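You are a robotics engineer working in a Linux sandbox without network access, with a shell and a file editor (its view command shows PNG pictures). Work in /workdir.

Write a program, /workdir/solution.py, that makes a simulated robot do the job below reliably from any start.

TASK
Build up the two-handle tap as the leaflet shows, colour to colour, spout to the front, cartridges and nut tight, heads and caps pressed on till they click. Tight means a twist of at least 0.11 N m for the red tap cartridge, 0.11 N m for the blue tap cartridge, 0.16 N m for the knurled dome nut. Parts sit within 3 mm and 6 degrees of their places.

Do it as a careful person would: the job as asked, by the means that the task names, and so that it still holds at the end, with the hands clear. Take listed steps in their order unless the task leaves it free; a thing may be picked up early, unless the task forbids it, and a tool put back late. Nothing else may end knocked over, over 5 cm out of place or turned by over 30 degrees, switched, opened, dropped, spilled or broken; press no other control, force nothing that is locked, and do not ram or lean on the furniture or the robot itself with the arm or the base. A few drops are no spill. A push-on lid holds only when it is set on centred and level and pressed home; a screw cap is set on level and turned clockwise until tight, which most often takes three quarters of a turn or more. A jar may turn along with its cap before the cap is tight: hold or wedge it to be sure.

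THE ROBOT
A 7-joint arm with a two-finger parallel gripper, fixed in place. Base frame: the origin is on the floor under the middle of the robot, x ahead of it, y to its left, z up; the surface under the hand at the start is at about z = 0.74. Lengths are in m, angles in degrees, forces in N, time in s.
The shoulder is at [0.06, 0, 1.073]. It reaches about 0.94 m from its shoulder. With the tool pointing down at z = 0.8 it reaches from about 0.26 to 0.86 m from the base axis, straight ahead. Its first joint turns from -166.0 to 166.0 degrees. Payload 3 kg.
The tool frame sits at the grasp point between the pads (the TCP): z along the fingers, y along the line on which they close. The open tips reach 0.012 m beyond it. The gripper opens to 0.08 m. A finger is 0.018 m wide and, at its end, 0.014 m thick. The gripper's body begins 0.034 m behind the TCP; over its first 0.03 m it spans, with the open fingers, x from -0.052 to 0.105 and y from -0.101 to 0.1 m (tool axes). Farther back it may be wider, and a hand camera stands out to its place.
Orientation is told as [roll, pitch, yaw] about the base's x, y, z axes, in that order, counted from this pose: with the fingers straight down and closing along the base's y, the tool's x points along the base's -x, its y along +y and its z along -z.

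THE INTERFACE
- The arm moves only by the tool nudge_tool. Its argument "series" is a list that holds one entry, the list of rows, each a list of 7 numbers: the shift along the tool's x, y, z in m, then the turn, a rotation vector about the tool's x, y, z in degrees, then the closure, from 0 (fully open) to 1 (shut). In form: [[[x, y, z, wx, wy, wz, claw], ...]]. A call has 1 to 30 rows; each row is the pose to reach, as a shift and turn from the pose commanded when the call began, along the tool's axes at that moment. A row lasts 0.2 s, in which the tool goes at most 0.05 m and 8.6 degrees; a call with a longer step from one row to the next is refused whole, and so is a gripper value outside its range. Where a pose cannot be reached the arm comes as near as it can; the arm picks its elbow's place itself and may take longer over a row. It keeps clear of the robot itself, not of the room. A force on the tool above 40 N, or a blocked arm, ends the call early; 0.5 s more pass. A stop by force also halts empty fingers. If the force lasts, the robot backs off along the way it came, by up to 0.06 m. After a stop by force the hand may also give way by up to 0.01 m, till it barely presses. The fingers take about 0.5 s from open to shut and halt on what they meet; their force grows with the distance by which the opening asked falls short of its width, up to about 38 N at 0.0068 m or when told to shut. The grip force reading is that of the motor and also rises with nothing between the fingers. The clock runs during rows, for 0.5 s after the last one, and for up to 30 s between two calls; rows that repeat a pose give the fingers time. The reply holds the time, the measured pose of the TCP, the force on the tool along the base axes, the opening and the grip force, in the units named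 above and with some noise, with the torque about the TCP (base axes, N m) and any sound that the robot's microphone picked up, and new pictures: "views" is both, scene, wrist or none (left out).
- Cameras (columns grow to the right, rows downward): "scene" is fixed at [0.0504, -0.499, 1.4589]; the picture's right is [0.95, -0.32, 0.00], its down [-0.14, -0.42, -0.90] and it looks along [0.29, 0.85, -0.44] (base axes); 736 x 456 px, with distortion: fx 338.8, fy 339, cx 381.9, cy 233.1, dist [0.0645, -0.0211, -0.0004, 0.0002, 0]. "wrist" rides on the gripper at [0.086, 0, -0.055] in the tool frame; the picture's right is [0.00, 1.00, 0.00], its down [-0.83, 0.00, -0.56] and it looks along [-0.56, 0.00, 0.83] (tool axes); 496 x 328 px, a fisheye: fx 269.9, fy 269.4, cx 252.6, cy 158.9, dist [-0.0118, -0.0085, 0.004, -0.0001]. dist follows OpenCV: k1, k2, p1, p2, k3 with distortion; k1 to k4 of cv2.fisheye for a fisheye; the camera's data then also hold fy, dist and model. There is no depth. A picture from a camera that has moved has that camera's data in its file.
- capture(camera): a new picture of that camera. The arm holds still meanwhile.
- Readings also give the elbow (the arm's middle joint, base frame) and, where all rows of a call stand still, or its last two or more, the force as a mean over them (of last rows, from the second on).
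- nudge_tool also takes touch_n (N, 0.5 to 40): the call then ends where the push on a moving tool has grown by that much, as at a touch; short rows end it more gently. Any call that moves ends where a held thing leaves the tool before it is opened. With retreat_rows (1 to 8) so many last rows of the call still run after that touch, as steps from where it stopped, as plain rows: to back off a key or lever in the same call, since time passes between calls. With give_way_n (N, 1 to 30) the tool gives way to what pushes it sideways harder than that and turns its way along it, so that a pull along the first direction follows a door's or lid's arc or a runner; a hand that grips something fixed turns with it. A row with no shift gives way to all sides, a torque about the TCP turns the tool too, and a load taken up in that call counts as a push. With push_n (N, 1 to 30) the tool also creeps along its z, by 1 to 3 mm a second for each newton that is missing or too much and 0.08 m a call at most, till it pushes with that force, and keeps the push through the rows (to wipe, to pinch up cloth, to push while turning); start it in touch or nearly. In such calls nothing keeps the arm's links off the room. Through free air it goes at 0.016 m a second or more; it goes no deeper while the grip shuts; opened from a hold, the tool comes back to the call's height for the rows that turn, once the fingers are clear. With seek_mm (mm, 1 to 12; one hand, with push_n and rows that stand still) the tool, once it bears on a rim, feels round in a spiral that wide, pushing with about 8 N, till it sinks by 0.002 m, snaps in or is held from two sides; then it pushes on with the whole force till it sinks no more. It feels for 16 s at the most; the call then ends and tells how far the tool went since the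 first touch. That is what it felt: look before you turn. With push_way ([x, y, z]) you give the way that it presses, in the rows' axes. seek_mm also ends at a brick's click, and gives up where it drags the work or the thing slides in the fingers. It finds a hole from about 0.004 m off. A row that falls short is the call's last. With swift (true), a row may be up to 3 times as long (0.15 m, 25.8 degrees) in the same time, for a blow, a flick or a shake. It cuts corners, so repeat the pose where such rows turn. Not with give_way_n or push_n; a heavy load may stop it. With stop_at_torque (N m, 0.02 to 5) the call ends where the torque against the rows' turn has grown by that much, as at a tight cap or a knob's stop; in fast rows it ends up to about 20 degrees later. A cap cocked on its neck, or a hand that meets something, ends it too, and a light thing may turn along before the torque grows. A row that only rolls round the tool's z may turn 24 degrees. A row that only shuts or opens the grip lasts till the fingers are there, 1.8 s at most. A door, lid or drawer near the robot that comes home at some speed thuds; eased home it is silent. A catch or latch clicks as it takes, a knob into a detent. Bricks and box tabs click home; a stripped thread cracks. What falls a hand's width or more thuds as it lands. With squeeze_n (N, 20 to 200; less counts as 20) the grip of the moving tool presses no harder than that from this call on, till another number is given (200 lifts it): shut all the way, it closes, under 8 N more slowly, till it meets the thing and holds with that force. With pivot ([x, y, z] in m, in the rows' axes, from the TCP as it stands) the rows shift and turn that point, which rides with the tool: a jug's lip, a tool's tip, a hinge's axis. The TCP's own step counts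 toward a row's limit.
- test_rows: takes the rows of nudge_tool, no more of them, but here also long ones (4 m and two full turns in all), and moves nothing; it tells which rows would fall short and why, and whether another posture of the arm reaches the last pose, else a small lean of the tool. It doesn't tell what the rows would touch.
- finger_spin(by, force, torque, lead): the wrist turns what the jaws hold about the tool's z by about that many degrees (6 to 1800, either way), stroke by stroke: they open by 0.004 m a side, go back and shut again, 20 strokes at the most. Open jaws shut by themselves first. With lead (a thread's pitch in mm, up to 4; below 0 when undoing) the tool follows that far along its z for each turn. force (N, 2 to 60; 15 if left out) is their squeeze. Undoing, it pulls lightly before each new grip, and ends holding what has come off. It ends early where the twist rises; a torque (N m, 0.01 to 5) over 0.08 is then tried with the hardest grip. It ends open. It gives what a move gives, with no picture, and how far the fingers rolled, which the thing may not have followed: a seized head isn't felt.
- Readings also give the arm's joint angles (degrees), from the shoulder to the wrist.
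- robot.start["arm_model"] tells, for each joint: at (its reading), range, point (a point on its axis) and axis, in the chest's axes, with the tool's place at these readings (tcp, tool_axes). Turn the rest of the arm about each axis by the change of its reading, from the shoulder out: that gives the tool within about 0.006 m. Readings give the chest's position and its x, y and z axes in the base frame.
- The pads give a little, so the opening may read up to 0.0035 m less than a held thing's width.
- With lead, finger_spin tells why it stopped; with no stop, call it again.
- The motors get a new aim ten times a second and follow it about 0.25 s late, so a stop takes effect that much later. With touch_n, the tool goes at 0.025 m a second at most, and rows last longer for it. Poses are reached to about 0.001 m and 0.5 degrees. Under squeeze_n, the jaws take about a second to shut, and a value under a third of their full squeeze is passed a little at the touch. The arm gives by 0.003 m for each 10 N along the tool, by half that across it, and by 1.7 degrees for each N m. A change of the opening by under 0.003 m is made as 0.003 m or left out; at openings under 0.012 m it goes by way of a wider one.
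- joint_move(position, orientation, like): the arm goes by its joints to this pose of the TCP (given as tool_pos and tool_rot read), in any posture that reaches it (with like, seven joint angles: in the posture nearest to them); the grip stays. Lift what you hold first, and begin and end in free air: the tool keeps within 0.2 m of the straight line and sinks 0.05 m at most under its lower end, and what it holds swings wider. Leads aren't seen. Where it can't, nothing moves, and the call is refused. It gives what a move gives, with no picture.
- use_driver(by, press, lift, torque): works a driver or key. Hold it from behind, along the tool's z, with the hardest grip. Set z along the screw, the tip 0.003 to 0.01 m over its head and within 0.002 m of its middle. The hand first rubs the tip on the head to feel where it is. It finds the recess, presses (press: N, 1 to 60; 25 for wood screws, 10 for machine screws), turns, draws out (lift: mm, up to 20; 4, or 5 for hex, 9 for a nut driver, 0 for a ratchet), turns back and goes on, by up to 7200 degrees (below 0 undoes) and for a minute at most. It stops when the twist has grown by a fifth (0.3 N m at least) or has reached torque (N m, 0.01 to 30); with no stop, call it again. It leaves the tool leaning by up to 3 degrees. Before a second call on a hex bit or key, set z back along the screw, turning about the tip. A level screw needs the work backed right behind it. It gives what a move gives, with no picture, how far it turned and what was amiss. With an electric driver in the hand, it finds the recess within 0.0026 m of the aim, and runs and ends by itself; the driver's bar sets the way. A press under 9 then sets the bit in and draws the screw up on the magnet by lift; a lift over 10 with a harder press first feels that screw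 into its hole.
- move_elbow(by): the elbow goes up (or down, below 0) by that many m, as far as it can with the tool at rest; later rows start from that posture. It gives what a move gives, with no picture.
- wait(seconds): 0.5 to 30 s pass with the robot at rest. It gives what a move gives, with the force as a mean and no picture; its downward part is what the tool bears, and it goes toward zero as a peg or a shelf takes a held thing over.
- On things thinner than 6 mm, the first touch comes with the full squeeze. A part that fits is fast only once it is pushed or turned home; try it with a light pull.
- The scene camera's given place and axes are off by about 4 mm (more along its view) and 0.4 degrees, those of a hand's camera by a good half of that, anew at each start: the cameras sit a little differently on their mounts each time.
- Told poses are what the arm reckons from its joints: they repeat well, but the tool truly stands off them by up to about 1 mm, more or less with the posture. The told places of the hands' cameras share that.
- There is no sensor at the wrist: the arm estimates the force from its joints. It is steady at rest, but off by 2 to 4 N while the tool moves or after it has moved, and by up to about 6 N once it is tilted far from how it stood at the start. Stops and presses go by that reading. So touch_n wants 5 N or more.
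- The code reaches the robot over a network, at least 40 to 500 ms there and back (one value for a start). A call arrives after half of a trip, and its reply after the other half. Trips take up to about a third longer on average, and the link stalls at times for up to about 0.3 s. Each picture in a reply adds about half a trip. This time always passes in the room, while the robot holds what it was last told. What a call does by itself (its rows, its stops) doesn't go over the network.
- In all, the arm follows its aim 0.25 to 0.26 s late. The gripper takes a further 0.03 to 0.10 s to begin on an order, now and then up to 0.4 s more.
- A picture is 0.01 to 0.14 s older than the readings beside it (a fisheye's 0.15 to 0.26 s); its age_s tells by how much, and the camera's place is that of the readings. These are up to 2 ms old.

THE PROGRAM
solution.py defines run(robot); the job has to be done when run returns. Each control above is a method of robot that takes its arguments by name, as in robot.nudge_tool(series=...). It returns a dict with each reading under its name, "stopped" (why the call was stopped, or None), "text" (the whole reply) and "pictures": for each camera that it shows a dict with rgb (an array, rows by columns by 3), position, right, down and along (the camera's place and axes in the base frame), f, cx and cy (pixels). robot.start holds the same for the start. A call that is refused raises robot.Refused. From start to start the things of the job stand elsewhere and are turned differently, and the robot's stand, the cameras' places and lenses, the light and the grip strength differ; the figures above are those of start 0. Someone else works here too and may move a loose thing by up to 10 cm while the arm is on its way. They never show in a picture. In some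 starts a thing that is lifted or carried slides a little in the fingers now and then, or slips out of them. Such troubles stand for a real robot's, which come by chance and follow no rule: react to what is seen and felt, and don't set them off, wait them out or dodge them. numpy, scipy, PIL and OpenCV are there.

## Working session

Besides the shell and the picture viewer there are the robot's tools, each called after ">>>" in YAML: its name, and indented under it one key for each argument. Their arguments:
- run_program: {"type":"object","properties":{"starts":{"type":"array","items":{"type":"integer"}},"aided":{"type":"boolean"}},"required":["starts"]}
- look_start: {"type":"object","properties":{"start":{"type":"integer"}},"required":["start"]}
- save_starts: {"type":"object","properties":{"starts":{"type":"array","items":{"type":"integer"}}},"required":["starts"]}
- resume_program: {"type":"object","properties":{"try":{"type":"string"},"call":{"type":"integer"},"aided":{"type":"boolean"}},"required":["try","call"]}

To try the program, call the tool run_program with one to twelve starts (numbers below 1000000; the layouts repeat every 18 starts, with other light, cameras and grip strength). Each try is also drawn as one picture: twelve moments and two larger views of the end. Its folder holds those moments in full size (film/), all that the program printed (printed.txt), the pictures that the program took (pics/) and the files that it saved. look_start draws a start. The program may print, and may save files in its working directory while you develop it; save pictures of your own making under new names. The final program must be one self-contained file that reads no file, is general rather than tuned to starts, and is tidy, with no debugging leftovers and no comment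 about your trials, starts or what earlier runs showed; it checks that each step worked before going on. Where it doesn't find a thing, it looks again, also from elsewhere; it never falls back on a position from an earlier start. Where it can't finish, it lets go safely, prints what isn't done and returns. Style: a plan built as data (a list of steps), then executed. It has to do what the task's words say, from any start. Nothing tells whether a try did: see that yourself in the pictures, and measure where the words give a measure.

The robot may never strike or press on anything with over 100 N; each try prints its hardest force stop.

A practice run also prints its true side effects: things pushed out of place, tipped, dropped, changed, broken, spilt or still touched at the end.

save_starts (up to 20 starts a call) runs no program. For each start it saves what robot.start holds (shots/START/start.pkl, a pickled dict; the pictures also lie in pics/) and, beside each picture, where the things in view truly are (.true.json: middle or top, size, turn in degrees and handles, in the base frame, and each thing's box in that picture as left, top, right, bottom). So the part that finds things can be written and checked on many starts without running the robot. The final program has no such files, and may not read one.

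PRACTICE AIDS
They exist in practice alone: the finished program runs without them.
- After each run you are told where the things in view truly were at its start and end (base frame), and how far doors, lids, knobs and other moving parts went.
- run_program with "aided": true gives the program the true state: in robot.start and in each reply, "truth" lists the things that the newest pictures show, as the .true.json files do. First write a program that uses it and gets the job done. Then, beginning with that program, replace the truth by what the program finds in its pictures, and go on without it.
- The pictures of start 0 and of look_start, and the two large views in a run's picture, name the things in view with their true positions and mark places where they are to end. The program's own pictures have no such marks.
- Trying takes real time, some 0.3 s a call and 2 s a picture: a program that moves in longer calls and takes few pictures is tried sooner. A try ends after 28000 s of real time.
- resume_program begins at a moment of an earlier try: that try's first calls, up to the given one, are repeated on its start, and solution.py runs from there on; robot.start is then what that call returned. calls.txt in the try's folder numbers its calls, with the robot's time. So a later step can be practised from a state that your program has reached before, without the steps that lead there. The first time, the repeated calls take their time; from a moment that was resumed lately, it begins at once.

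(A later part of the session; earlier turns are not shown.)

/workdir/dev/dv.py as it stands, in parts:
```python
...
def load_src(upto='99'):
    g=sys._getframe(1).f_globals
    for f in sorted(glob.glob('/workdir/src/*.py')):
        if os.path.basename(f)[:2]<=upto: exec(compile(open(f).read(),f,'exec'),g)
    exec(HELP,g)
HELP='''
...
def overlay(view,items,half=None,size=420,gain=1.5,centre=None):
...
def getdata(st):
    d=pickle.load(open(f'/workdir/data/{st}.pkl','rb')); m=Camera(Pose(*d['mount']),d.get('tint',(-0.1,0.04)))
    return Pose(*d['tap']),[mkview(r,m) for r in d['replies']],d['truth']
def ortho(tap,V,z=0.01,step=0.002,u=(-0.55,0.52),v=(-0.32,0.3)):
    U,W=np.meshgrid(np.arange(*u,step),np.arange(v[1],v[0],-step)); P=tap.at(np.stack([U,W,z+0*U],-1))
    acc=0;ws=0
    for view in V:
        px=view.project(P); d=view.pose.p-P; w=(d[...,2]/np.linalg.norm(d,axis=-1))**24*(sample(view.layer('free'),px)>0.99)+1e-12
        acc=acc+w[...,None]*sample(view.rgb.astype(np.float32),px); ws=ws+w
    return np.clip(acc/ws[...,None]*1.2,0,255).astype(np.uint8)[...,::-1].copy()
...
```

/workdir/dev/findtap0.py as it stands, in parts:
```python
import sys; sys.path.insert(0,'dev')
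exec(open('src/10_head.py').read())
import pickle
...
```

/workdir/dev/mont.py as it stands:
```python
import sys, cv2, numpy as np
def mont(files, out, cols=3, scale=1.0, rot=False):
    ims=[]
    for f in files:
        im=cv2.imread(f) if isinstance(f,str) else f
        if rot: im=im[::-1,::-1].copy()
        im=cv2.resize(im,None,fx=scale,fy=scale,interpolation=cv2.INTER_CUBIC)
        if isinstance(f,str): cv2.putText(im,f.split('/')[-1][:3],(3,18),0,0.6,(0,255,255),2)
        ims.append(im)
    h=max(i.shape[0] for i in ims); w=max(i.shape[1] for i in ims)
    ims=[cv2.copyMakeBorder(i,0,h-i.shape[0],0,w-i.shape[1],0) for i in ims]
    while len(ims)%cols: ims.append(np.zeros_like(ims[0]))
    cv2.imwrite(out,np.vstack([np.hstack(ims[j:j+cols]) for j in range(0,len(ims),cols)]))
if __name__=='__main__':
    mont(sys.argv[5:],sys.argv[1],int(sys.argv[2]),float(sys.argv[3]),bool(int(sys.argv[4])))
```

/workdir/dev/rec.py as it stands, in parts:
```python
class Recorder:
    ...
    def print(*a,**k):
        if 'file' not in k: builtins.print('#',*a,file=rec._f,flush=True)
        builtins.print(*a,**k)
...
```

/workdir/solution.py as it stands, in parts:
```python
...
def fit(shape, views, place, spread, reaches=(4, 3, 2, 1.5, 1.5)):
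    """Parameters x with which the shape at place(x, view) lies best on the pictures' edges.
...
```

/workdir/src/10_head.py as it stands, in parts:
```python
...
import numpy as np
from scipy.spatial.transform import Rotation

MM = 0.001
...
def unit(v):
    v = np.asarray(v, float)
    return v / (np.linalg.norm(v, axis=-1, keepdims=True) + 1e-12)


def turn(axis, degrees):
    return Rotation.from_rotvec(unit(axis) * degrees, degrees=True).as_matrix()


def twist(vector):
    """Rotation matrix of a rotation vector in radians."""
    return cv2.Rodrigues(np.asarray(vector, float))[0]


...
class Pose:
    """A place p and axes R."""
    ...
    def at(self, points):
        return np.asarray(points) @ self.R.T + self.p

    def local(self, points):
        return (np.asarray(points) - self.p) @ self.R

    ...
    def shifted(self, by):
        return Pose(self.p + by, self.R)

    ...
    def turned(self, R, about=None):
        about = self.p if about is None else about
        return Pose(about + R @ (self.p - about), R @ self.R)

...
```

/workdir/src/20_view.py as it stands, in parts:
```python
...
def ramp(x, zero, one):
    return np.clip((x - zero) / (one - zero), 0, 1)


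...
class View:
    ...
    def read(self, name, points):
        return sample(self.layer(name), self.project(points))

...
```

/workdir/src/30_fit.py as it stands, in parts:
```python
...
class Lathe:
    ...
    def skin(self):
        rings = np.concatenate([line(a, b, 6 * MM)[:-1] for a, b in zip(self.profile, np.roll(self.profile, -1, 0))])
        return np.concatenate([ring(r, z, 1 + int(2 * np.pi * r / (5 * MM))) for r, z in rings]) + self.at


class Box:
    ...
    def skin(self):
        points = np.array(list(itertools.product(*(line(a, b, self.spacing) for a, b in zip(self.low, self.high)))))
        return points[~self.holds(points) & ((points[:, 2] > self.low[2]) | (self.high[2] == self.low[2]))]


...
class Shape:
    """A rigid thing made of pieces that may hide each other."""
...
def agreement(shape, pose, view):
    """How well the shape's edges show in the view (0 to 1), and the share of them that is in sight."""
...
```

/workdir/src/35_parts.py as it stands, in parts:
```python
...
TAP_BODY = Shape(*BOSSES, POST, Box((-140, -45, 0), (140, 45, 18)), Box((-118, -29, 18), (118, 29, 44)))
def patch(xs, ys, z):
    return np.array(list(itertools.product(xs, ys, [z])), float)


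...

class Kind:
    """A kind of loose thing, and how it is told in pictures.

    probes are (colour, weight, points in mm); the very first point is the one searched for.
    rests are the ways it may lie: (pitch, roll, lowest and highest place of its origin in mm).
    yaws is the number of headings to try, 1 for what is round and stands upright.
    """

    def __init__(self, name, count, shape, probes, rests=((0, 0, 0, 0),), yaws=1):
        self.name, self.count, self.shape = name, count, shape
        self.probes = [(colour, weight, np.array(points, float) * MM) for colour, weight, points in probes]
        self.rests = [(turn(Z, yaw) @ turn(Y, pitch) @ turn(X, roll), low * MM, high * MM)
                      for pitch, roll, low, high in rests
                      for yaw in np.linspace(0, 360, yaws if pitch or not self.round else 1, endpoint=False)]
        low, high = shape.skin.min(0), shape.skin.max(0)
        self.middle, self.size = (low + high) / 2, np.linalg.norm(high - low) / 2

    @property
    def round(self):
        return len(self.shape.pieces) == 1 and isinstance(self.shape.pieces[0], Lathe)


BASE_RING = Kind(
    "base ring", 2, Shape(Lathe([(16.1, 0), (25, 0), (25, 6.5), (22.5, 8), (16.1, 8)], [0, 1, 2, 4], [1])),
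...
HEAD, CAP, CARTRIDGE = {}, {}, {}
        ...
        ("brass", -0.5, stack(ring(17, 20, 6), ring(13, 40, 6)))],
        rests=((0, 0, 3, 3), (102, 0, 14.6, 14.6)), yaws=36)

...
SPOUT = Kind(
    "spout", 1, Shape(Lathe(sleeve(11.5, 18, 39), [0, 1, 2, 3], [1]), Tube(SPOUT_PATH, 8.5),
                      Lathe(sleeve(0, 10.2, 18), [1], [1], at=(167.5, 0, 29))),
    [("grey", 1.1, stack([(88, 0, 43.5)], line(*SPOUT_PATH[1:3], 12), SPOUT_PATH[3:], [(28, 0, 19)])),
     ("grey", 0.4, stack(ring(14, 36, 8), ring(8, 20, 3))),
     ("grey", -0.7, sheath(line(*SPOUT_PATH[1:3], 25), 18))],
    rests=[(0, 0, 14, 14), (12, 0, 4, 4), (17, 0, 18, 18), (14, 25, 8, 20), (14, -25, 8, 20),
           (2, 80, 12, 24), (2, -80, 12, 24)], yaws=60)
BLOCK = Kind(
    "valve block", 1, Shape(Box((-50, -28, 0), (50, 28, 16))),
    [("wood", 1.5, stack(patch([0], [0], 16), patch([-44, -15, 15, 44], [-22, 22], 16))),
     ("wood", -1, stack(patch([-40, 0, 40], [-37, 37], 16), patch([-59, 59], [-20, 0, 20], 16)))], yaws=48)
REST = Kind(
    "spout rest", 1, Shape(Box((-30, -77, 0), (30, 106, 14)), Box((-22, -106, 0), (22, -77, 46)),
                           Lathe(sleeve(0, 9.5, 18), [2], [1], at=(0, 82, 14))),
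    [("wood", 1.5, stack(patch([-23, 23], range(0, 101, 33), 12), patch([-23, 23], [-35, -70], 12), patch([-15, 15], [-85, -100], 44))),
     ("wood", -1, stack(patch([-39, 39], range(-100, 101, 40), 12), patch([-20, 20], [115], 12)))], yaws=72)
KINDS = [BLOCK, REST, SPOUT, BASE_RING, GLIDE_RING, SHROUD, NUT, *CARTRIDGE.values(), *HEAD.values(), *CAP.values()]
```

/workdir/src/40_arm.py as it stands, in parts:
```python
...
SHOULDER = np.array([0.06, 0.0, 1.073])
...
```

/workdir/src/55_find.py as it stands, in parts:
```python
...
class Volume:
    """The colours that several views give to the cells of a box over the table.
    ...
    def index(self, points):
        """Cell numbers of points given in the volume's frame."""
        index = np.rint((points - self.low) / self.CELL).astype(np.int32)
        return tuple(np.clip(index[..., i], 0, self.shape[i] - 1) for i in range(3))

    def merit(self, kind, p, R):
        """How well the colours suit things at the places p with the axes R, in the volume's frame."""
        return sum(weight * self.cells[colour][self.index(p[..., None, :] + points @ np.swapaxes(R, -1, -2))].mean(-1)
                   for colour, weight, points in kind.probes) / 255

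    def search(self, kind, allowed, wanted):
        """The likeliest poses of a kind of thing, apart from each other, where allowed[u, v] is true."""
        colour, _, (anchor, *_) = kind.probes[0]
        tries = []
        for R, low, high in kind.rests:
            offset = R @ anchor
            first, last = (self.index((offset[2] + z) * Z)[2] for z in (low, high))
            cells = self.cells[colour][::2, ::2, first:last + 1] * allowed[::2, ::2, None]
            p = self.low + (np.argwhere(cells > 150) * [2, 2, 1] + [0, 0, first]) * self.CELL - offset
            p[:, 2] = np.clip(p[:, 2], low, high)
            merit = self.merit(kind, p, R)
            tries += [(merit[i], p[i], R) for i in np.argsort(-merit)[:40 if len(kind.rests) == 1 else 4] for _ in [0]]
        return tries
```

```bash
cd /workdir && python - <<'E'
s=open('src/35_parts.py').read()
a=s.index('class Kind:'); b=s.index('BASE_RING = Kind(')
s=s[:a]+'''def lying(yaws, pitch=0, roll=0, low=0, high=0):
    """Ways to rest: axes, and the lowest and highest place of the origin."""
    return [(turn(Z, yaw) @ turn(Y, pitch) @ turn(X, roll), low * MM, max(low, high) * MM) for yaw in yaws]


UPRIGHT = lying([0])
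SLIDING, TURNING, TUMBLING = np.array([[1, 1, 0, 0, 0, 0], [1, 1, 0, 0, 0, 1], [1, 1, 1, 1, 1, 1]])


class Kind:
    """A kind of loose thing, and how it is told in pictures.

    probes are (colour, weight, points in mm); the very first point is the one searched for.
    freedom tells which shifts and turns of its pose are open.
    """

    def __init__(self, name, count, shape, probes, rests=UPRIGHT, freedom=SLIDING):
        self.name, self.count, self.shape, self.rests, self.freedom = name, count, shape, rests, freedom
        self.probes = [(colour, weight, np.array(points, float) * MM) for colour, weight, points in probes]
        low, high = shape.skin.min(0), shape.skin.max(0)
        self.middle, self.size = (low + high) / 2, np.linalg.norm(high - low) / 2
        self.round = len(shape.pieces) == 1 and isinstance(shape.pieces[0], Lathe)
        self.ends = np.array([0 * Z, high[2] * Z] if self.round else [low, high])


'''+s[b:]
s=s.replace("rests=((0, 0, 3, 3), (102, 0, 14.6, 14.6)), yaws=36)","lying([0], low=3) + lying(range(0, 360, 10), 102, low=14.6), TURNING)")
a=s.index('    rests=[(0, 0, 14, 14)'); b=s.index('BLOCK = Kind(')
s=s[:a]+'''    [rest for way in ((0, 0, 14), (12, 0, 4), (17, 0, 18), (14, 25, 8, 20), (14, -25, 8, 20), (2, 80, 12, 24), (2, -80, 12, 24))
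     for rest in lying(range(0, 360, 6), *way)], TUMBLING)
'''+s[b:]
s=s.replace("16)))], yaws=48)","16)))],\n    lying(range(0, 180, 6)), TURNING)").replace("12)))], yaws=72)","12)))],\n    lying(range(0, 360, 5)), TURNING)")
s=s.replace("KINDS = [",'''LEAFLET = Kind(
    "leaflet", 1, Shape(Box((-210, 0, 0), (210, 328, 0), spacing=10)),
    [("table", 1, patch([-190, -160, 160, 190], [-4], 6)), ("table", 1, patch([-222, 222], [0, 15], 0)),
     ("table", -1, patch(range(-200, 201, 50), [12], 0)), ("table", -1, patch([-200, 200], [12, 30, 60], 0))],
    lying(range(-20, 21, 2), roll=54), TURNING)
KINDS = [''')
open('src/35_parts.py','w').write(s)
s=open('src/55_find.py').read()
a=s.index('    def search(self')
s=s[:a]+'''    def search(self, kind, allowed, wanted):
        """The likeliest poses of a kind of thing, where allowed[u, v] is true, with their merits."""
        colour, _, (anchor, *_) = kind.probes[0]
        cells = (self.cells[colour] * allowed[..., None])[::2, ::2] > 140
        seeds = self.low + np.argwhere(cells) * [2, 2, 1] * self.CELL
        places, axes, merits = [], [], []
        for R, low, high in kind.rests:
            p = seeds - R @ anchor
            p = p[(p[:, 2] > low - 2.1 * MM) & (p[:, 2] < high + 2.1 * MM)]
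            p[:, 2] = np.clip(p[:, 2], low, high)
            merit = self.merit(kind, p, R)
            best = np.argsort(-merit)[:2000 // len(kind.rests) + 10]
            places += list(p[best])
            axes += [R] * len(best)
            merits += list(merit[best])
        if not places:
            return []
        merits = np.array(merits)
        ends = np.array(places)[:, None] + kind.ends @ np.swapaxes(axes, 1, 2)
        found = []
        while len(found) < wanted and merits.max() > 0.4:
            k = merits.argmax()
            found.append(self.climb(kind, Pose(places[k], axes[k])))
            merits[np.linalg.norm(ends - ends[k], axis=-1).max(1) < 0.01 + 0.15 * kind.size] = 0
        return found

    def climb(self, kind, pose):
        dice = np.random.default_rng(0).normal(size=(300, 6)) * kind.freedom * ([2 * MM] * 3 + [2 * MM / kind.size] * 3)
        dice[0] = 0
        for size in (2, 2, 1.5, 1.5, 1, 1, 0.7, 0.5):
            dice = np.roll(dice, 1, 1) * 0 + dice * -1
            R = Rotation.from_rotvec(size * dice[:, 3:]).as_matrix() @ pose.R
            p = pose.at(kind.middle) + size * dice[:, :3] - R @ kind.middle
            merit = self.merit(kind, p, R)
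            best = np.argsort(-merit)[:8]
            mean = Rotation.from_matrix(R[best]).mean().as_matrix()
            pose = Pose((p + R @ kind.middle)[best].mean(0) - mean @ kind.middle, mean)
        return float(self.merit(kind, pose.p, pose.R)), self.frame @ pose


def best_views(kind, pose, views, count=4):
    """The views that show a thing largest and with the least of it hidden."""
    points = pose.at(kind.shape.skin[::max(1, len(kind.shape.skin) // 60)])
    worths = []
    for view in views:
        sight = view.pose.p - pose.at(kind.middle)
        share = np.mean(view.read("free", points) > 0.99)
        worths.append((share > 0.3) * share ** 2 * ramp(unit(sight)[2], 0.3, 0.7) / np.linalg.norm(sight))
    return [views[k] for k in np.argsort(worths)[::-1][:count] if worths[k] > 0.4 * max(worths)]


def refine(kind, pose, views, freedom=None, size=3 * MM, reaches=(4, 3, 2, 1.5, 1.5)):
    """The pose near the given one in which the thing's edges lie on the pictures', and their agreement."""
    free = np.flatnonzero(kind.freedom if freedom is None else freedom)

    def place(x, view=None):
        change = np.zeros(6)
        change[free] = x
        return pose.turned(twist(change[3:]), pose.at(kind.middle)).shifted(change[:3])

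    if not views:
        return pose, 0.0
    pose = place(fit(kind.shape, views, place, np.repeat([size, size / kind.size], 3)[free], reaches))
    scores, shares = np.array([agreement(kind.shape, pose, view) for view in views]).T
    return pose, float(scores @ shares / (shares.sum() + 0.05))
'''
s=s.replace("            dice = np.roll(dice, 1, 1) * 0 + dice * -1\n","").replace("        dice[0] = 0\n","")
s=s.replace('''        dice = np.random.default_rng(0).normal(size=(300, 6)) * kind.freedom * ([2 * MM] * 3 + [2 * MM / kind.size] * 3)
        for size in (2, 2, 1.5, 1.5, 1, 1, 0.7, 0.5):
            R = Rotation.from_rotvec(size * dice[:, 3:]).as_matrix() @ pose.R
            p = pose.at(kind.middle) + size * dice[:, :3] - R @ kind.middle
''','''        dice = np.random.default_rng(0)
        for size in np.array([4, 4, 3, 3, 2, 2, 1.5, 1]) * MM:
            change = dice.normal(size=(250, 6)) * kind.freedom * size
            R = Rotation.from_rotvec(change[:, 3:] / kind.size * [2, 2, 1]).as_matrix() @ pose.R
            p = pose.at(kind.middle) + change[:, :3] - R @ kind.middle
''')
open('src/55_find.py','w').write(s)
E
cat > dev/p5.py <<'E'
from dv import *
load_src('55')
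np.set_printoptions(precision=2,suppress=True,linewidth=200)
NAME={'shroud':'valve shroud','dome nut':'knurled dome nut','spout':'swivel spout','leaflet':'tap leaflet'}
for h in ('red','blue'): NAME.update({f'{h} head':f'{h} tap head',f'{h} cap':f'{h} index cap',f'{h} cartridge':f'{h} tap cartridge'})
for st in map(int,sys.argv[1:]):
    tap,V,T=getdata(st); t0=time.time()
    vol=Volume(V[:1]+V[6:],tap,(-0.56,-0.34),(0.52,0.32)); print('==',st,'volume',round(time.time()-t0,1))
    cv2.imwrite(f'dev/vol.png',np.vstack([np.hstack([vol.cells[c][:,::-1,k].T for c,k in row]) for row in ((('table',0),('grey',2),('grey',7)),(('solid',1),('solid',8),('solid',14)),(('wood',4),('blue',3),('brass',4)))]))
    U,W=np.meshgrid(*(vol.low[i]+np.arange(vol.shape[i])*vol.CELL[i] for i in (0,1)),indexing='ij')
    allowed=(U>-0.5)&(U<0.44)&(W>-0.28)&(W<0.24)
    for kind in [LEAFLET]+KINDS:
        t0=time.time(); c=vol.search(kind,allowed,kind.count+3); t1=time.time(); s=''
        for m,p in c:
            q,ag=refine(kind,p,best_views(kind,p,V))
            d=min(np.linalg.norm(q.at(kind.middle)-t['centre']) for t in T if t['name']==NAME.get(kind.name,kind.name))
            s+=f' [{m:.2f} {ag:.2f} '+(f'OK{d*1e3:.1f}' if d<0.008 else str((tap.local(q.at(kind.middle))[:2]*1e3).round(0)))+']'
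        print(f'{kind.name:15s} {t1-t0:.1f} {time.time()-t1:.1f}',s)
    allowed=allowed
E
python dev/p5.py 0 14
```

```text
== 0 volume 3.6
leaflet         0.5 0.1  [1.95 0.60 OK0.6] [1.62 0.22 [-30. 118.]] [1.56 0.23 [-74.  68.]] [1.34 0.30 [-84.  88.]]
valve block     0.1 0.1  [1.41 0.73 OK2.4] [1.42 0.73 OK2.4] [1.23 0.50 [262.  -2.]] [1.16 0.47 [ 269. -114.]]
spout rest      0.2 0.3  [1.45 0.64 OK2.6] [1.19 0.41 [265. -26.]] [1.20 0.39 [268. -76.]] [1.45 0.64 OK2.6]
spout           28.4 0.4  [1.27 0.20 OK7.4] [1.33 0.22 [397. -43.]] [1.32 0.35 OK5.4] [1.33 0.47 OK5.1]
base ring       0.1 0.2  [1.47 0.75 OK0.3] [1.43 0.68 OK0.8] [0.77 0.18 [386. -49.]] [0.83 0.26 [424. -35.]] [0.77 0.19 [376. -41.]]
glide ring      0.0 0.1  [1.48 0.80 OK1.7] [1.48 0.79 OK1.0] [0.87 0.46 [-235. -232.]] [0.84 0.46 [-314. -211.]] [0.85 0.47 [-232. -221.]]
shroud          0.1 0.2  [1.46 0.44 OK0.6] [1.44 0.41 OK1.1] [1.09 0.42 [-123. -180.]] [1.13 0.37 [  56. -221.]] [1.06 0.29 [305.  13.]]
dome nut        0.0 0.1  [1.47 0.48 OK3.6] [1.32 0.43 [342.  33.]] [1.31 0.44 [-117. -179.]] [1.24 0.41 [  57. -226.]]
red cartridge   0.0 0.1  [2.11 0.69 OK0.5] [1.25 0.33 [-209.   22.]] [1.25 0.33 [-209.   22.]] [1.03 0.25 [-221.   21.]]
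blue cartridge  0.0 0.1  [1.67 0.68 OK0.9] [0.96 0.40 [-272.   23.]] [0.86 0.30 [-209.    8.]] [0.88 0.33 [-222.   20.]]
red head        0.1 0.1  [1.36 0.56 OK0.8] [1.21 0.60 [-120. -180.]] [1.00 0.34 [330.  25.]] [0.96 0.22 [170.  88.]]
blue head       0.1 0.2  [1.40 0.60 OK1.0] [1.17 0.56 [  55. -220.]] [1.00 0.34 [330.  25.]] [0.96 0.22 [170.  88.]]
red cap         0.0 0.1  [1.46 0.72 OK0.6] [0.91 0.43 [-98. -31.]] [0.94 0.43 [-98. -31.]] [0.93 0.43 [-98. -31.]]
blue cap        0.0 0.1  [1.47 0.69 OK0.7] [0.72 0.40 [ 82. -31.]] [0.80 0.39 [ 99. -31.]] [0.83 0.40 [ 82. -31.]]
== 14 volume 4.4
leaflet         0.6 0.2  [1.95 0.55 [ -7. 166.]] [1.76 0.23 [ -5. 123.]] [1.38 0.19 [-112.   70.]] [1.29 0.22 [ 18. 102.]]
valve block     0.1 0.1  [1.41 0.70 OK1.5] [1.18 0.48 [231. -31.]] [1.41 0.70 OK1.5] [1.13 0.46 [ 236. -142.]]
spout rest      0.2 0.3  [1.41 0.62 OK2.0] [1.18 0.35 [234. -49.]] [1.20 0.37 [ 236. -111.]] [1.12 0.41 OK3.4]
spout           27.5 0.4  [1.15 0.69 OK2.6] [1.12 0.19 [ 359. -279.]] [1.09 0.09 [ 421. -207.]] [1.09 0.09 [ 420. -194.]]
base ring       0.1 0.2  [1.49 0.70 OK0.8] [1.46 0.68 OK0.7] [0.87 0.42 [ 154. -116.]] [0.86 0.24 [165. -88.]] [0.84 0.24 [ 144. -149.]]
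glide ring      0.1 0.1  [1.47 0.72 OK0.5] [1.36 0.76 OK0.2] [0.90 0.48 [-232.  -71.]] [0.92 0.45 [-227.  -82.]] [0.86 0.52 [-299.  135.]]
shroud          0.1 0.1  [1.47 0.41 OK0.7] [1.44 0.45 OK0.9] [1.20 0.44 [   7. -194.]] [1.11 0.38 [ -97. -178.]] [1.03 0.20 [117. -17.]]
dome nut        0.0 0.1  [1.47 0.41 OK3.5] [1.35 0.37 [-321. -205.]] [1.26 0.43 [ -98. -178.]] [1.24 0.30 [189. -27.]]
red cartridge   0.0 0.1  [2.61 0.61 OK1.6] [2.61 0.61 OK1.6] [2.61 0.61 OK1.6] [2.52 0.42 OK4.0]
blue cartridge  0.0 0.1  [1.83 0.67 OK1.3] [0.98 0.43 [-183.   20.]] [0.96 0.34 [-171.    9.]] [0.94 0.47 [-190.   44.]]
red head        0.1 0.2  [1.41 0.59 OK0.9] [1.15 0.37 [182. -38.]] [1.20 0.54 [ -95. -177.]] [0.94 0.20 [195.  91.]]
blue head       0.1 0.1  [1.41 0.54 OK1.4] [1.15 0.37 [182. -38.]] [1.16 0.59 [   6. -193.]] [0.94 0.20 [195.  91.]]
red cap         0.0 0.1  [1.45 0.72 OK1.0] [0.78 0.57 [-181.   11.]] [0.96 0.43 [-98. -31.]] [0.92 0.43 [-82. -31.]]
blue cap        0.0 0.1  [1.44 0.68 OK0.8] [0.95 0.33 [ 98. -34.]] [0.95 0.41 [ 83. -31.]] [0.65 0.37 [-462. -203.]]
```

View /workdir/dev/vol.png

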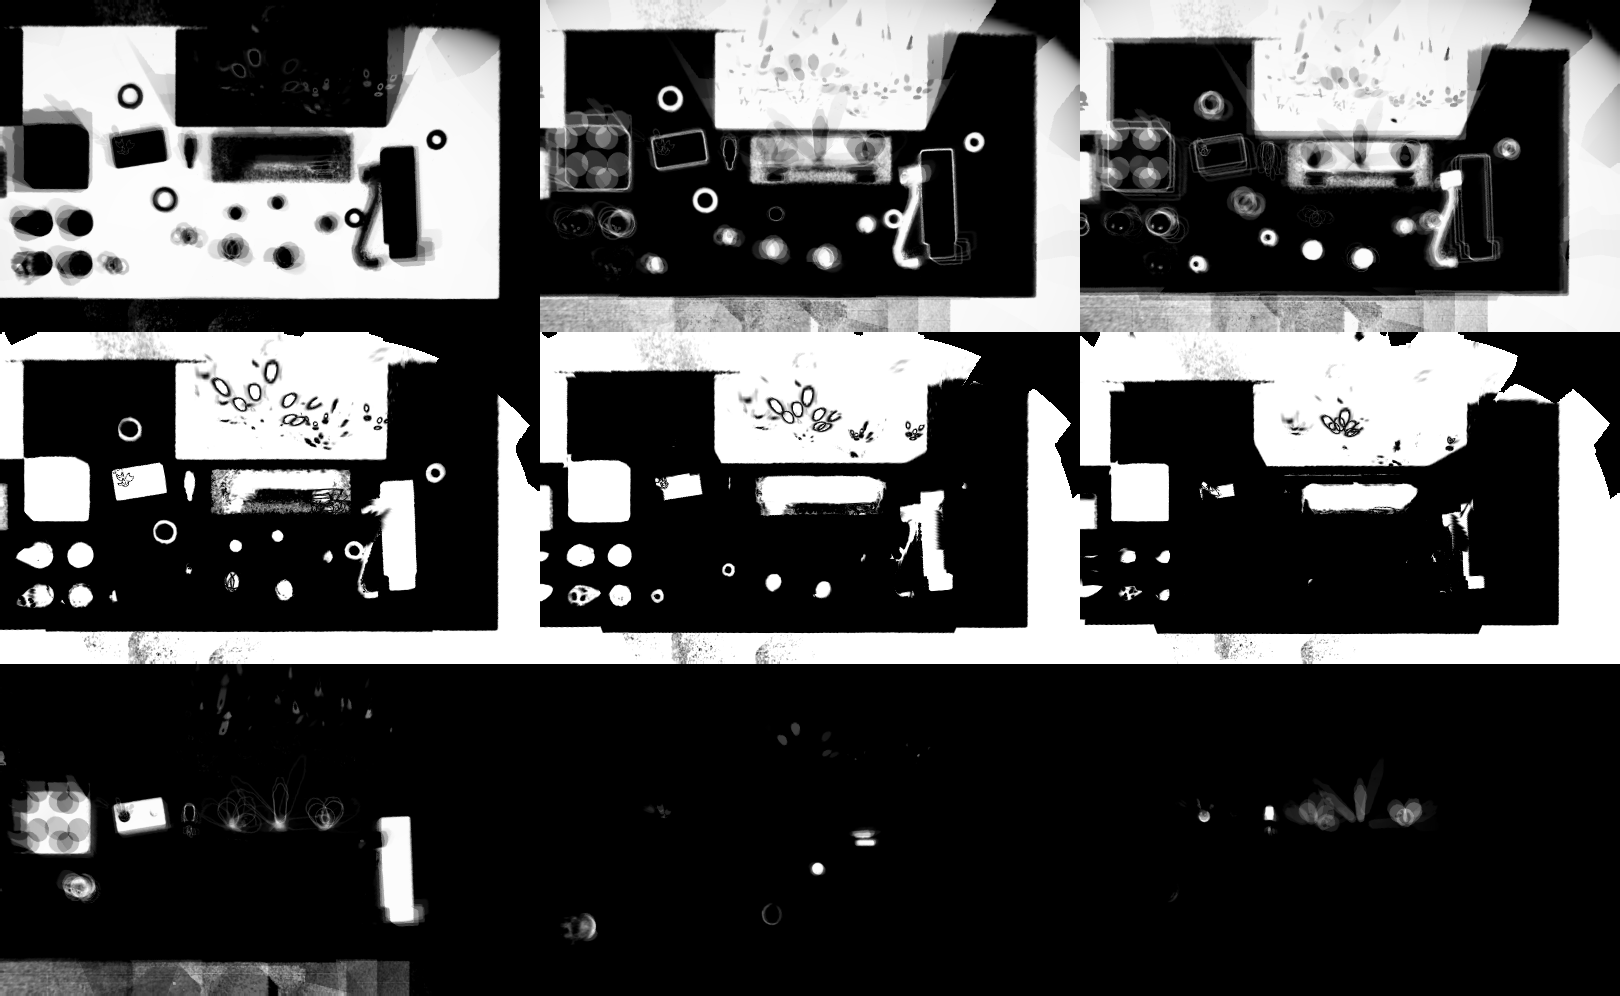

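```bash
cd /workdir && python - <<'E'
s=open('src/55_find.py').read()
s=s.replace('''        cells = (self.cells[colour] * allowed[..., None])[::2, ::2] > 140
        seeds = self.low + np.argwhere(cells) * [2, 2, 1] * self.CELL
''','''        cells = self.cells[colour][::2, ::2] * allowed[::2, ::2, None]
        strong = cells > 140
        if len(kind.rests) > 100:
            strong &= cells > cv2.blur(self.cells[colour][::2, ::2], (11, 11)) + 50.0
        seeds = self.low + np.argwhere(strong) * [2, 2, 1] * self.CELL
''')
s=s.replace('''    def merit(self, kind, p, R):''','''    def footprint(self, points, margin):
        """The cells of the ground plan under the given points, widened by margin."""
        plan = np.zeros(self.shape[:2], np.uint8)
        cells = np.rint((self.frame.local(points) - self.low) / self.CELL).astype(np.int32)
        cv2.fillConvexPoly(plan, cv2.convexHull(cells[:, 1::-1].copy()), 1)
        return cv2.distanceTransform(1 - plan, cv2.DIST_L2, 3) * self.CELL[0] <= margin

    def table_corners(self):
        """The corners of the part of the table that the volume covers."""
        plan = cv2.morphologyEx((self.cells["table"][..., 0] > 128).astype(np.uint8), cv2.MORPH_OPEN, np.ones((5, 5)))
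        _, labels, stats, _ = cv2.connectedComponentsWithStats(plan)
        large = 1 + np.flatnonzero(stats[1:, cv2.CC_STAT_AREA] > 0.1 * stats[1:, cv2.CC_STAT_AREA].max())
        corners = cv2.boxPoints(cv2.minAreaRect(np.argwhere(np.isin(labels, large)).astype(np.float32)))
        return self.frame.at(self.low + np.pad(corners, ((0, 0), (0, 1))) * self.CELL)

    def clutter(self, allowed):
        """Points on upright blocks that enclose whatever else stands where allowed[u, v] is true."""
        solid = (self.cells["solid"] > 128) & allowed[..., None]
        plan = cv2.morphologyEx(solid[..., 1:6].any(2).astype(np.uint8), cv2.MORPH_OPEN, np.ones((3, 3)))
        count, labels, stats, _ = cv2.connectedComponentsWithStats(cv2.morphologyEx(plan, cv2.MORPH_CLOSE, np.ones((5, 5))))
        points = [np.zeros((0, 3))]
        for k in range(1, count):
            if stats[k, cv2.CC_STAT_AREA] > 40:
                top = np.flatnonzero(solid[labels == k].sum(0) > 8).max(initial=1) * self.CELL[2]
                outline = max(cv2.findContours((labels == k).astype(np.uint8), cv2.RETR_EXTERNAL, cv2.CHAIN_APPROX_NONE)[0], key=len)
                rim, lid = outline[::3, 0, ::-1], np.argwhere(labels[::4, ::4] == k) * 4
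                points += [np.pad(cells * self.CELL[:2], ((0, 0), (0, 1)), constant_values=z)
                           for cells, z in [(lid, top)] + [(rim, z) for z in np.arange(top, 0, -0.01)]]
        return self.frame.at(self.low + np.concatenate(points))

    def merit(self, kind, p, R):''')
s+='''

class Thing:
    """One thing in the room. It is loose until it is on the tap."""

    def __init__(self, kind, pose):
        self.kind, self.pose, self.loose = kind, pose, True

    @property
    def middle(self):
        return self.pose.at(self.kind.middle)

    @property
    def skin(self):
        return self.pose.at(self.kind.shape.skin)

    def overlaps(self, other):
        a, b = sorted((self, other), key=lambda thing: thing.kind.size)
        if {a.kind, b.kind} == {SPOUT, REST} or b.kind is BLOCK and a.kind in CARTRIDGE.values():
            return False
        apart = cKDTree(b.skin).query(a.skin[::3])[0]
        return np.mean(apart < 4 * MM) > 0.3 or b.kind.round and np.linalg.norm(a.middle - b.middle) < 0.6 * b.kind.size


def detect(volume, views, wanted, allowed, known=()):
    """Things of the wanted kinds (a kind is listed as often as it is wanted), the clearest first."""
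    tries = []
    for kind in dict.fromkeys(wanted):
        for merit, pose in volume.search(kind, allowed, wanted.count(kind) + 4):
            pose, fits = refine(kind, pose, best_views(kind, pose, views))
            if merit > 1.0 and merit + fits > 1.55:
                tries.append((min(merit, 1.5) + fits, Thing(kind, pose)))
    wanted, found = list(wanted), []
    for worth, thing in sorted(tries, key=lambda t: -t[0]):
        if thing.kind in wanted and not any(thing.overlaps(other) for other in (*known, *found)):
            wanted.remove(thing.kind)
            found.append(thing)
            thing.worth = worth
    return found
'''
open('src/55_find.py','w').write(s)
s=open('src/10_head.py').read()
s=s.replace("from scipy.spatial.transform","from scipy.spatial import cKDTree\nfrom scipy.spatial.transform")
open('src/10_head.py','w').write(s)
E
cat > src/60_scene.py <<'E'


# ---------------------------------------------------------------- the room and what the hand may touch

def hand_boxes(width):
    """Boxes round the hand, in the tool frame, each widened by the room that it wants."""
    w = width / MM / 2
    fingers = [((-9.5, w, -6), (9.5, w + 14.5, 12), 0.5), ((-10, w + 5, -14), (10, w + 22, -6), 1.5),
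               ((-11, w + 10, -34), (11, w + 27, -14), 2)]
    boxes = fingers + [((a[0], -b[1], a[2]), (b[0], -a[1], b[2]), room) for a, b, room in fingers] + [
        ((-21, -102, -50), (21, 102, -33), 1.5), ((-34, -104, -105), (36, 104, -47), 3),
        ((-52, -22, -72), (-20, 17, -43), 2), ((78, -14, -75), (95, 14, -47), 3),
        ((70, -15, -100), (105, 15, -55), 3), ((30, -20, -110), (80, 20, -72), 3),
        ((-45, -45, -150), (45, 45, -105), 5), ((-58, -58, -280), (58, 58, -150), 8)]
    return np.array([(np.subtract(a, room), np.add(b, room)) for a, b, room in boxes]) * MM


def box_corners(boxes):
    return np.array([corner for box in boxes for corner in itertools.product(*box.T)])


def box_gap(points, boxes, far):
    """The least distance of the points from the boxes, up to far; below 0 inside."""
    low, high = boxes[:, 0], boxes[:, 1]
    points = points[np.all((points > low.min(0) - far) & (points < high.max(0) + far), 1)]
    return np.maximum(low - points[:, None], points[:, None] - high).max(2).min(initial=far)


class Obstacles:
    """Points and planes to keep clear of. A plane is (point, normal toward the free side)."""

    FAR = 0.02

    def __init__(self, points, planes):
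        self.points = points
        self.normals = np.array([normal for _, normal in planes])
        self.offsets = np.array([point @ normal for point, normal in planes])

    def gap(self, pose, boxes, corners):
        planes = (pose.at(corners) @ self.normals.T - self.offsets).min()
        return planes if planes < 0 else min(planes, box_gap(pose.local(self.points), boxes, self.FAR))

    def hand_gap(self, tool, width):
        boxes = hand_boxes(width)
        return self.gap(tool, boxes, box_corners(boxes))

    def load_gap(self, kind, pose):
        boxes = np.array([[piece.skin().min(0), piece.skin().max(0)] for piece in kind.shape.pieces])
        return self.gap(pose, boxes, box_corners(boxes))


class Scene:
    """The tap, the table with its walls, the things on it and the clutter that is no part of the job."""

    AREA = (-0.52, -0.36), (0.52, 0.32)

    def __init__(self, tap, views):
        self.tap = tap
        volume = Volume(views, tap, *self.AREA)
        self.corners = volume.table_corners()
        middle = self.corners.mean(0)
        sides = [((a + b) / 2, unit(middle - (a + b) / 2)) for a, b in zip(self.corners, np.roll(self.corners, 1, 0))]
        front = min(range(4), key=lambda k: np.linalg.norm(sides[k][0] - SHOULDER))
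        self.sides, self.walls = sides, sides[:front] + sides[front + 1:]
        self.leaflet = detect(volume, views, [LEAFLET], volume.footprint(tap.at(patch([-0.3, 0.3], [0.04, 0.2], 0)), 0))
        self.things = detect(volume, views, [kind for kind in KINDS for _ in range(kind.count)], self.open_table(volume))
        unknown = self.open_table(volume) & volume.footprint(middle + 0.96 * (self.corners - middle), 0)
        for thing in self.things:
            unknown &= ~volume.footprint(thing.skin, 0.01)
        self.clutter = volume.clutter(unknown)

    def open_table(self, volume):
        allowed = volume.footprint(self.corners, 0) & ~volume.footprint(self.tap.at(TAP_BODY.skin), 0)
        for leaflet in self.leaflet:
            allowed &= ~volume.footprint(leaflet.skin, 0.004)
        return allowed

    def obstacles(self, without=(), also=()):
        things = [thing for thing in (*self.leaflet, *self.things, *also) if thing not in without]
        points = np.concatenate([self.tap.at(TAP_BODY.skin), self.clutter] + [thing.skin for thing in things])
        return Obstacles(points, [(self.tap.p, Z), *self.walls])
E
cat > dev/p6.py <<'E'
from dv import *
load_src('60')
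np.set_printoptions(precision=2,suppress=True,linewidth=200)
NAME={'shroud':'valve shroud','dome nut':'knurled dome nut','spout':'swivel spout','leaflet':'tap leaflet'}
for h in ('red','blue'): NAME.update({f'{h} head':f'{h} tap head',f'{h} cap':f'{h} index cap',f'{h} cartridge':f'{h} tap cartridge'})
out=[]
for st in map(int,sys.argv[1:]):
    tap,V,T=getdata(st); t0=time.time()
    sc=Scene(tap,V[:1]+V[6:]); s=f'== {st} {time.time()-t0:.0f}s n={len(sc.things)} table {(tap.local(sc.corners)[:,:2]*1e3).round(0).tolist()}'
    for t in sc.leaflet+sc.things:
        d=min([np.linalg.norm(t.middle-u['centre']) for u in T if u['name']==NAME.get(t.kind.name,t.kind.name)],default=9)
        if d>0.0025 or t.worth<1.8: s+=f' | {t.kind.name} {t.worth:.2f} d{d*1e3:.1f}'
    print(s,flush=True)
    im=ortho(tap,V[:1]+V[6:])
    def draw(P,col):
        for u,v,z in tap.local(P): 
            x,y=int((u+0.55)/0.002),int((0.3-v)/0.002)
            if 0<=x<im.shape[1] and 0<=y<im.shape[0]: im[y,x]=col
    draw(sc.clutter,(0,0,255))
    for t in sc.things+sc.leaflet: draw(t.skin,(0,255,0))
    cv2.putText(im,str(st),(3,18),0,0.6,(0,255,255),2); out.append(im)
    pickle.dump(dict(corners=sc.corners,sides=sc.sides,walls=sc.walls,clutter=sc.clutter,things=[(t.kind.name,t.pose.p,t.pose.R) for t in sc.leaflet+sc.things]),open(f'data/scene{st}.pkl','wb'))
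mont(out,f'dev/m{sys.argv[1]}.png',3,1)
E
export OMP_NUM_THREADS=1 OPENBLAS_NUM_THREADS=1; python dev/p6.py 0 1 2 3 4 5 6 7 8 > dev/o1.txt 2>&1 & python dev/p6.py 9 10 11 12 13 14 15 16 17 > dev/o2.txt 2>&1; wait; cat dev/o1.txt dev/o2.txt; python dev/mont.py dev/m.png 1 1 0 dev/m0.png dev/m9.png
```

```text
== 0 12s n=16 table [[-521.0, 266.0], [-520.0, -277.0], [441.0, -274.0], [439.0, 268.0]] | valve block 2.15 d2.5 | spout rest 2.09 d2.6 | dome nut 2.00 d3.6 | spout 1.81 d5.1
== 1 13s n=16 table [[-520.0, -274.0], [438.0, -274.0], [438.0, 270.0], [-520.0, 270.0]] | leaflet 2.12 d3.3 | dome nut 1.99 d2.8 | spout 1.82 d2.6 | spout rest 1.75 d1.8
== 2 12s n=16 table [[-520.0, -274.0], [438.0, -274.0], [438.0, 268.0], [-520.0, 268.0]] | leaflet 2.02 d6.1 | spout rest 1.75 d2.1
== 3 12s n=16 table [[-520.0, -276.0], [438.0, -276.0], [438.0, 266.0], [-520.0, 266.0]] | dome nut 1.89 d3.7 | shroud 1.68 d1.9 | spout 1.67 d5.4 | spout rest 1.56 d1.8
== 4 13s n=16 table [[-521.0, -274.0], [438.0, -279.0], [441.0, 264.0], [-518.0, 269.0]] | leaflet 2.10 d3.3 | spout 1.77 d2.4 | shroud 1.72 d0.8 | spout rest 1.61 d2.1
== 5 12s n=16 table [[-521.0, -275.0], [438.0, -278.0], [440.0, 266.0], [-519.0, 268.0]] | dome nut 1.93 d3.2 | spout 1.79 d2.7 | spout rest 1.58 d1.2
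== 6 12s n=16 table [[-521.0, -273.0], [438.0, -279.0], [441.0, 263.0], [-518.0, 269.0]] | leaflet 2.02 d5.1 | spout 1.87 d3.4 | dome nut 1.81 d4.3 | shroud 1.79 d1.5
== 7 11s n=16 table [[-520.0, -274.0], [438.0, -274.0], [438.0, 268.0], [-520.0, 268.0]] | leaflet 1.99 d4.7 | dome nut 1.89 d5.0 | spout 1.77 d1.4
== 8 12s n=16 table [[-520.0, 270.0], [-520.0, -274.0], [438.0, -274.0], [438.0, 270.0]] | leaflet 2.00 d4.7 | spout rest 2.10 d2.6 | dome nut 1.81 d3.1 | spout 1.79 d4.8
== 9 12s n=16 table [[-520.0, -276.0], [438.0, -276.0], [438.0, 266.0], [-520.0, 266.0]] | leaflet 1.99 d5.1 | valve block 2.09 d3.5 | shroud 1.79 d1.6 | shroud 1.76 d1.2 | spout 1.69 d3.6 | spout rest 1.62 d3.2
== 10 13s n=16 table [[-520.0, -274.0], [438.0, -274.0], [438.0, 268.0], [-520.0, 268.0]] | leaflet 2.08 d3.1 | spout 1.79 d4.7 | dome nut 1.79 d3.5 | spout rest 1.57 d1.5
== 11 12s n=16 table [[-520.0, -274.0], [438.0, -274.0], [438.0, 268.0], [-520.0, 268.0]] | leaflet 2.03 d3.0 | dome nut 1.90 d2.9 | spout 1.78 d2.0 | spout rest 1.72 d1.9
== 12 12s n=16 table [[-520.0, -276.0], [438.0, -276.0], [438.0, 268.0], [-520.0, 268.0]] | leaflet 2.04 d5.9 | dome nut 1.88 d2.8 | spout 1.78 d2.1
== 13 13s n=16 table [[-520.0, -276.0], [438.0, -276.0], [438.0, 268.0], [-520.0, 268.0]] | leaflet 2.07 d3.5 | red cartridge 2.03 d11.7
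== 14 12s n=16 table [[-520.0, -274.0], [438.0, -274.0], [438.0, 270.0], [-520.0, 270.0]] | leaflet 2.05 d8.3 | dome nut 1.92 d2.6
== 15 13s n=16 table [[-520.0, -274.0], [438.0, -274.0], [438.0, 268.0], [-520.0, 268.0]] | leaflet 2.06 d3.8 | red cartridge 2.07 d2.5 | dome nut 1.89 d2.8 | spout 1.77 d4.0
== 16 13s n=16 table [[-521.0, -275.0], [437.0, -278.0], [439.0, 266.0], [-519.0, 269.0]] | leaflet 2.14 d3.6 | shroud 1.71 d0.5
== 17 11s n=16 table [[-520.0, 272.0], [-520.0, -274.0], [438.0, -274.0], [438.0, 272.0]] | dome nut 1.91 d3.3
```

View /workdir/dev/m.png

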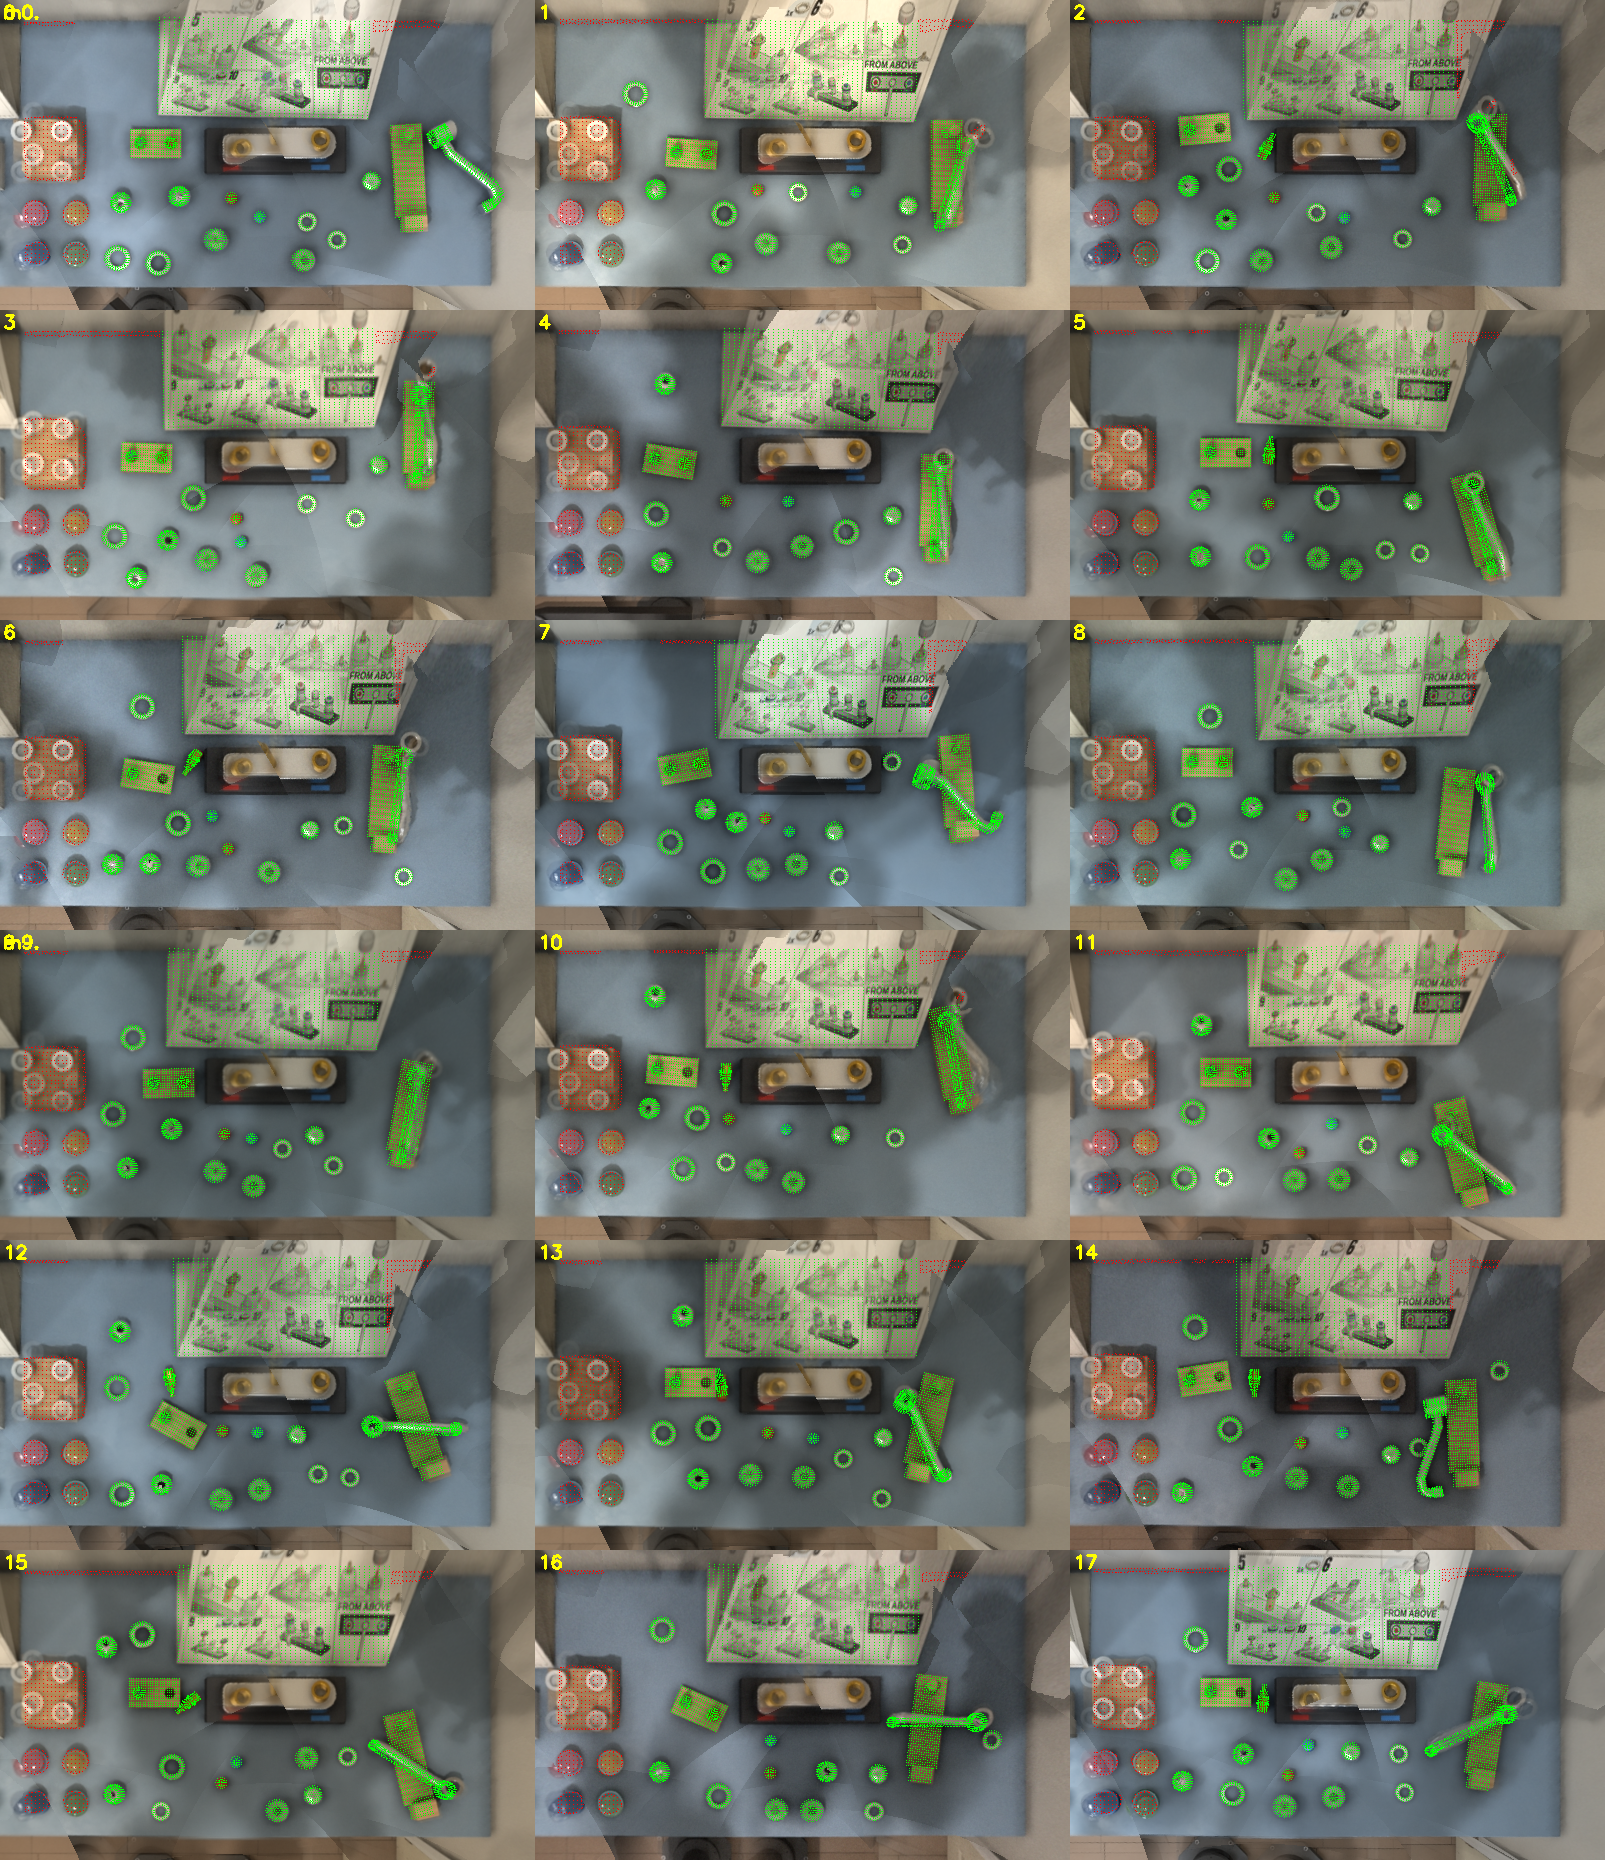

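```bash
cd /workdir && cat >> dev/dv.py <<'E'
HELP+='''
def getscene(st):
    tap,V,T=getdata(st); d=pickle.load(open(f'/workdir/data/scene{st}.pkl','rb'))
    sc=Scene.__new__(Scene); sc.tap=tap
    for k in ('corners','sides','walls','clutter'): setattr(sc,k,d[k])
    K={k.name:k for k in KINDS+[LEAFLET]}; th=[Thing(K[n],Pose(p,R)) for n,p,R in d['things']]
    sc.leaflet=[t for t in th if t.kind is LEAFLET]; sc.things=[t for t in th if t.kind is not LEAFLET]
    return sc,V,T
TNAME={'shroud':'valve shroud','dome nut':'knurled dome nut','spout':'swivel spout','leaflet':'tap leaflet'}
for h in ('red','blue'): TNAME.update({f'{h} head':f'{h} tap head',f'{h} cap':f'{h} index cap',f'{h} cartridge':f'{h} tap cartridge'})
np.set_printoptions(precision=2,suppress=True,linewidth=200)
'''
E
cat > dev/p7.py <<'E'
from dv import *
load_src('60')
out=[]
for st in (0,14,8,3):
    sc,V,T=getscene(st); t=[t for t in sc.things if t.kind is SPOUT][0]
    for v in best_views(SPOUT,t.pose,V,2): out.append(overlay(v,[(SPOUT.shape,t.pose)],size=600))
sc,V,T=getscene(13); t=[t for t in sc.things if t.kind is CARTRIDGE['red']][0]
for v in best_views(t.kind,t.pose,V,1): out.append(overlay(v,[(t.kind.shape,t.pose)],size=600,half=40))
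mont(out,'dev/m.png',3,1)
E
python dev/p7.py
```

```text
(no output)
```

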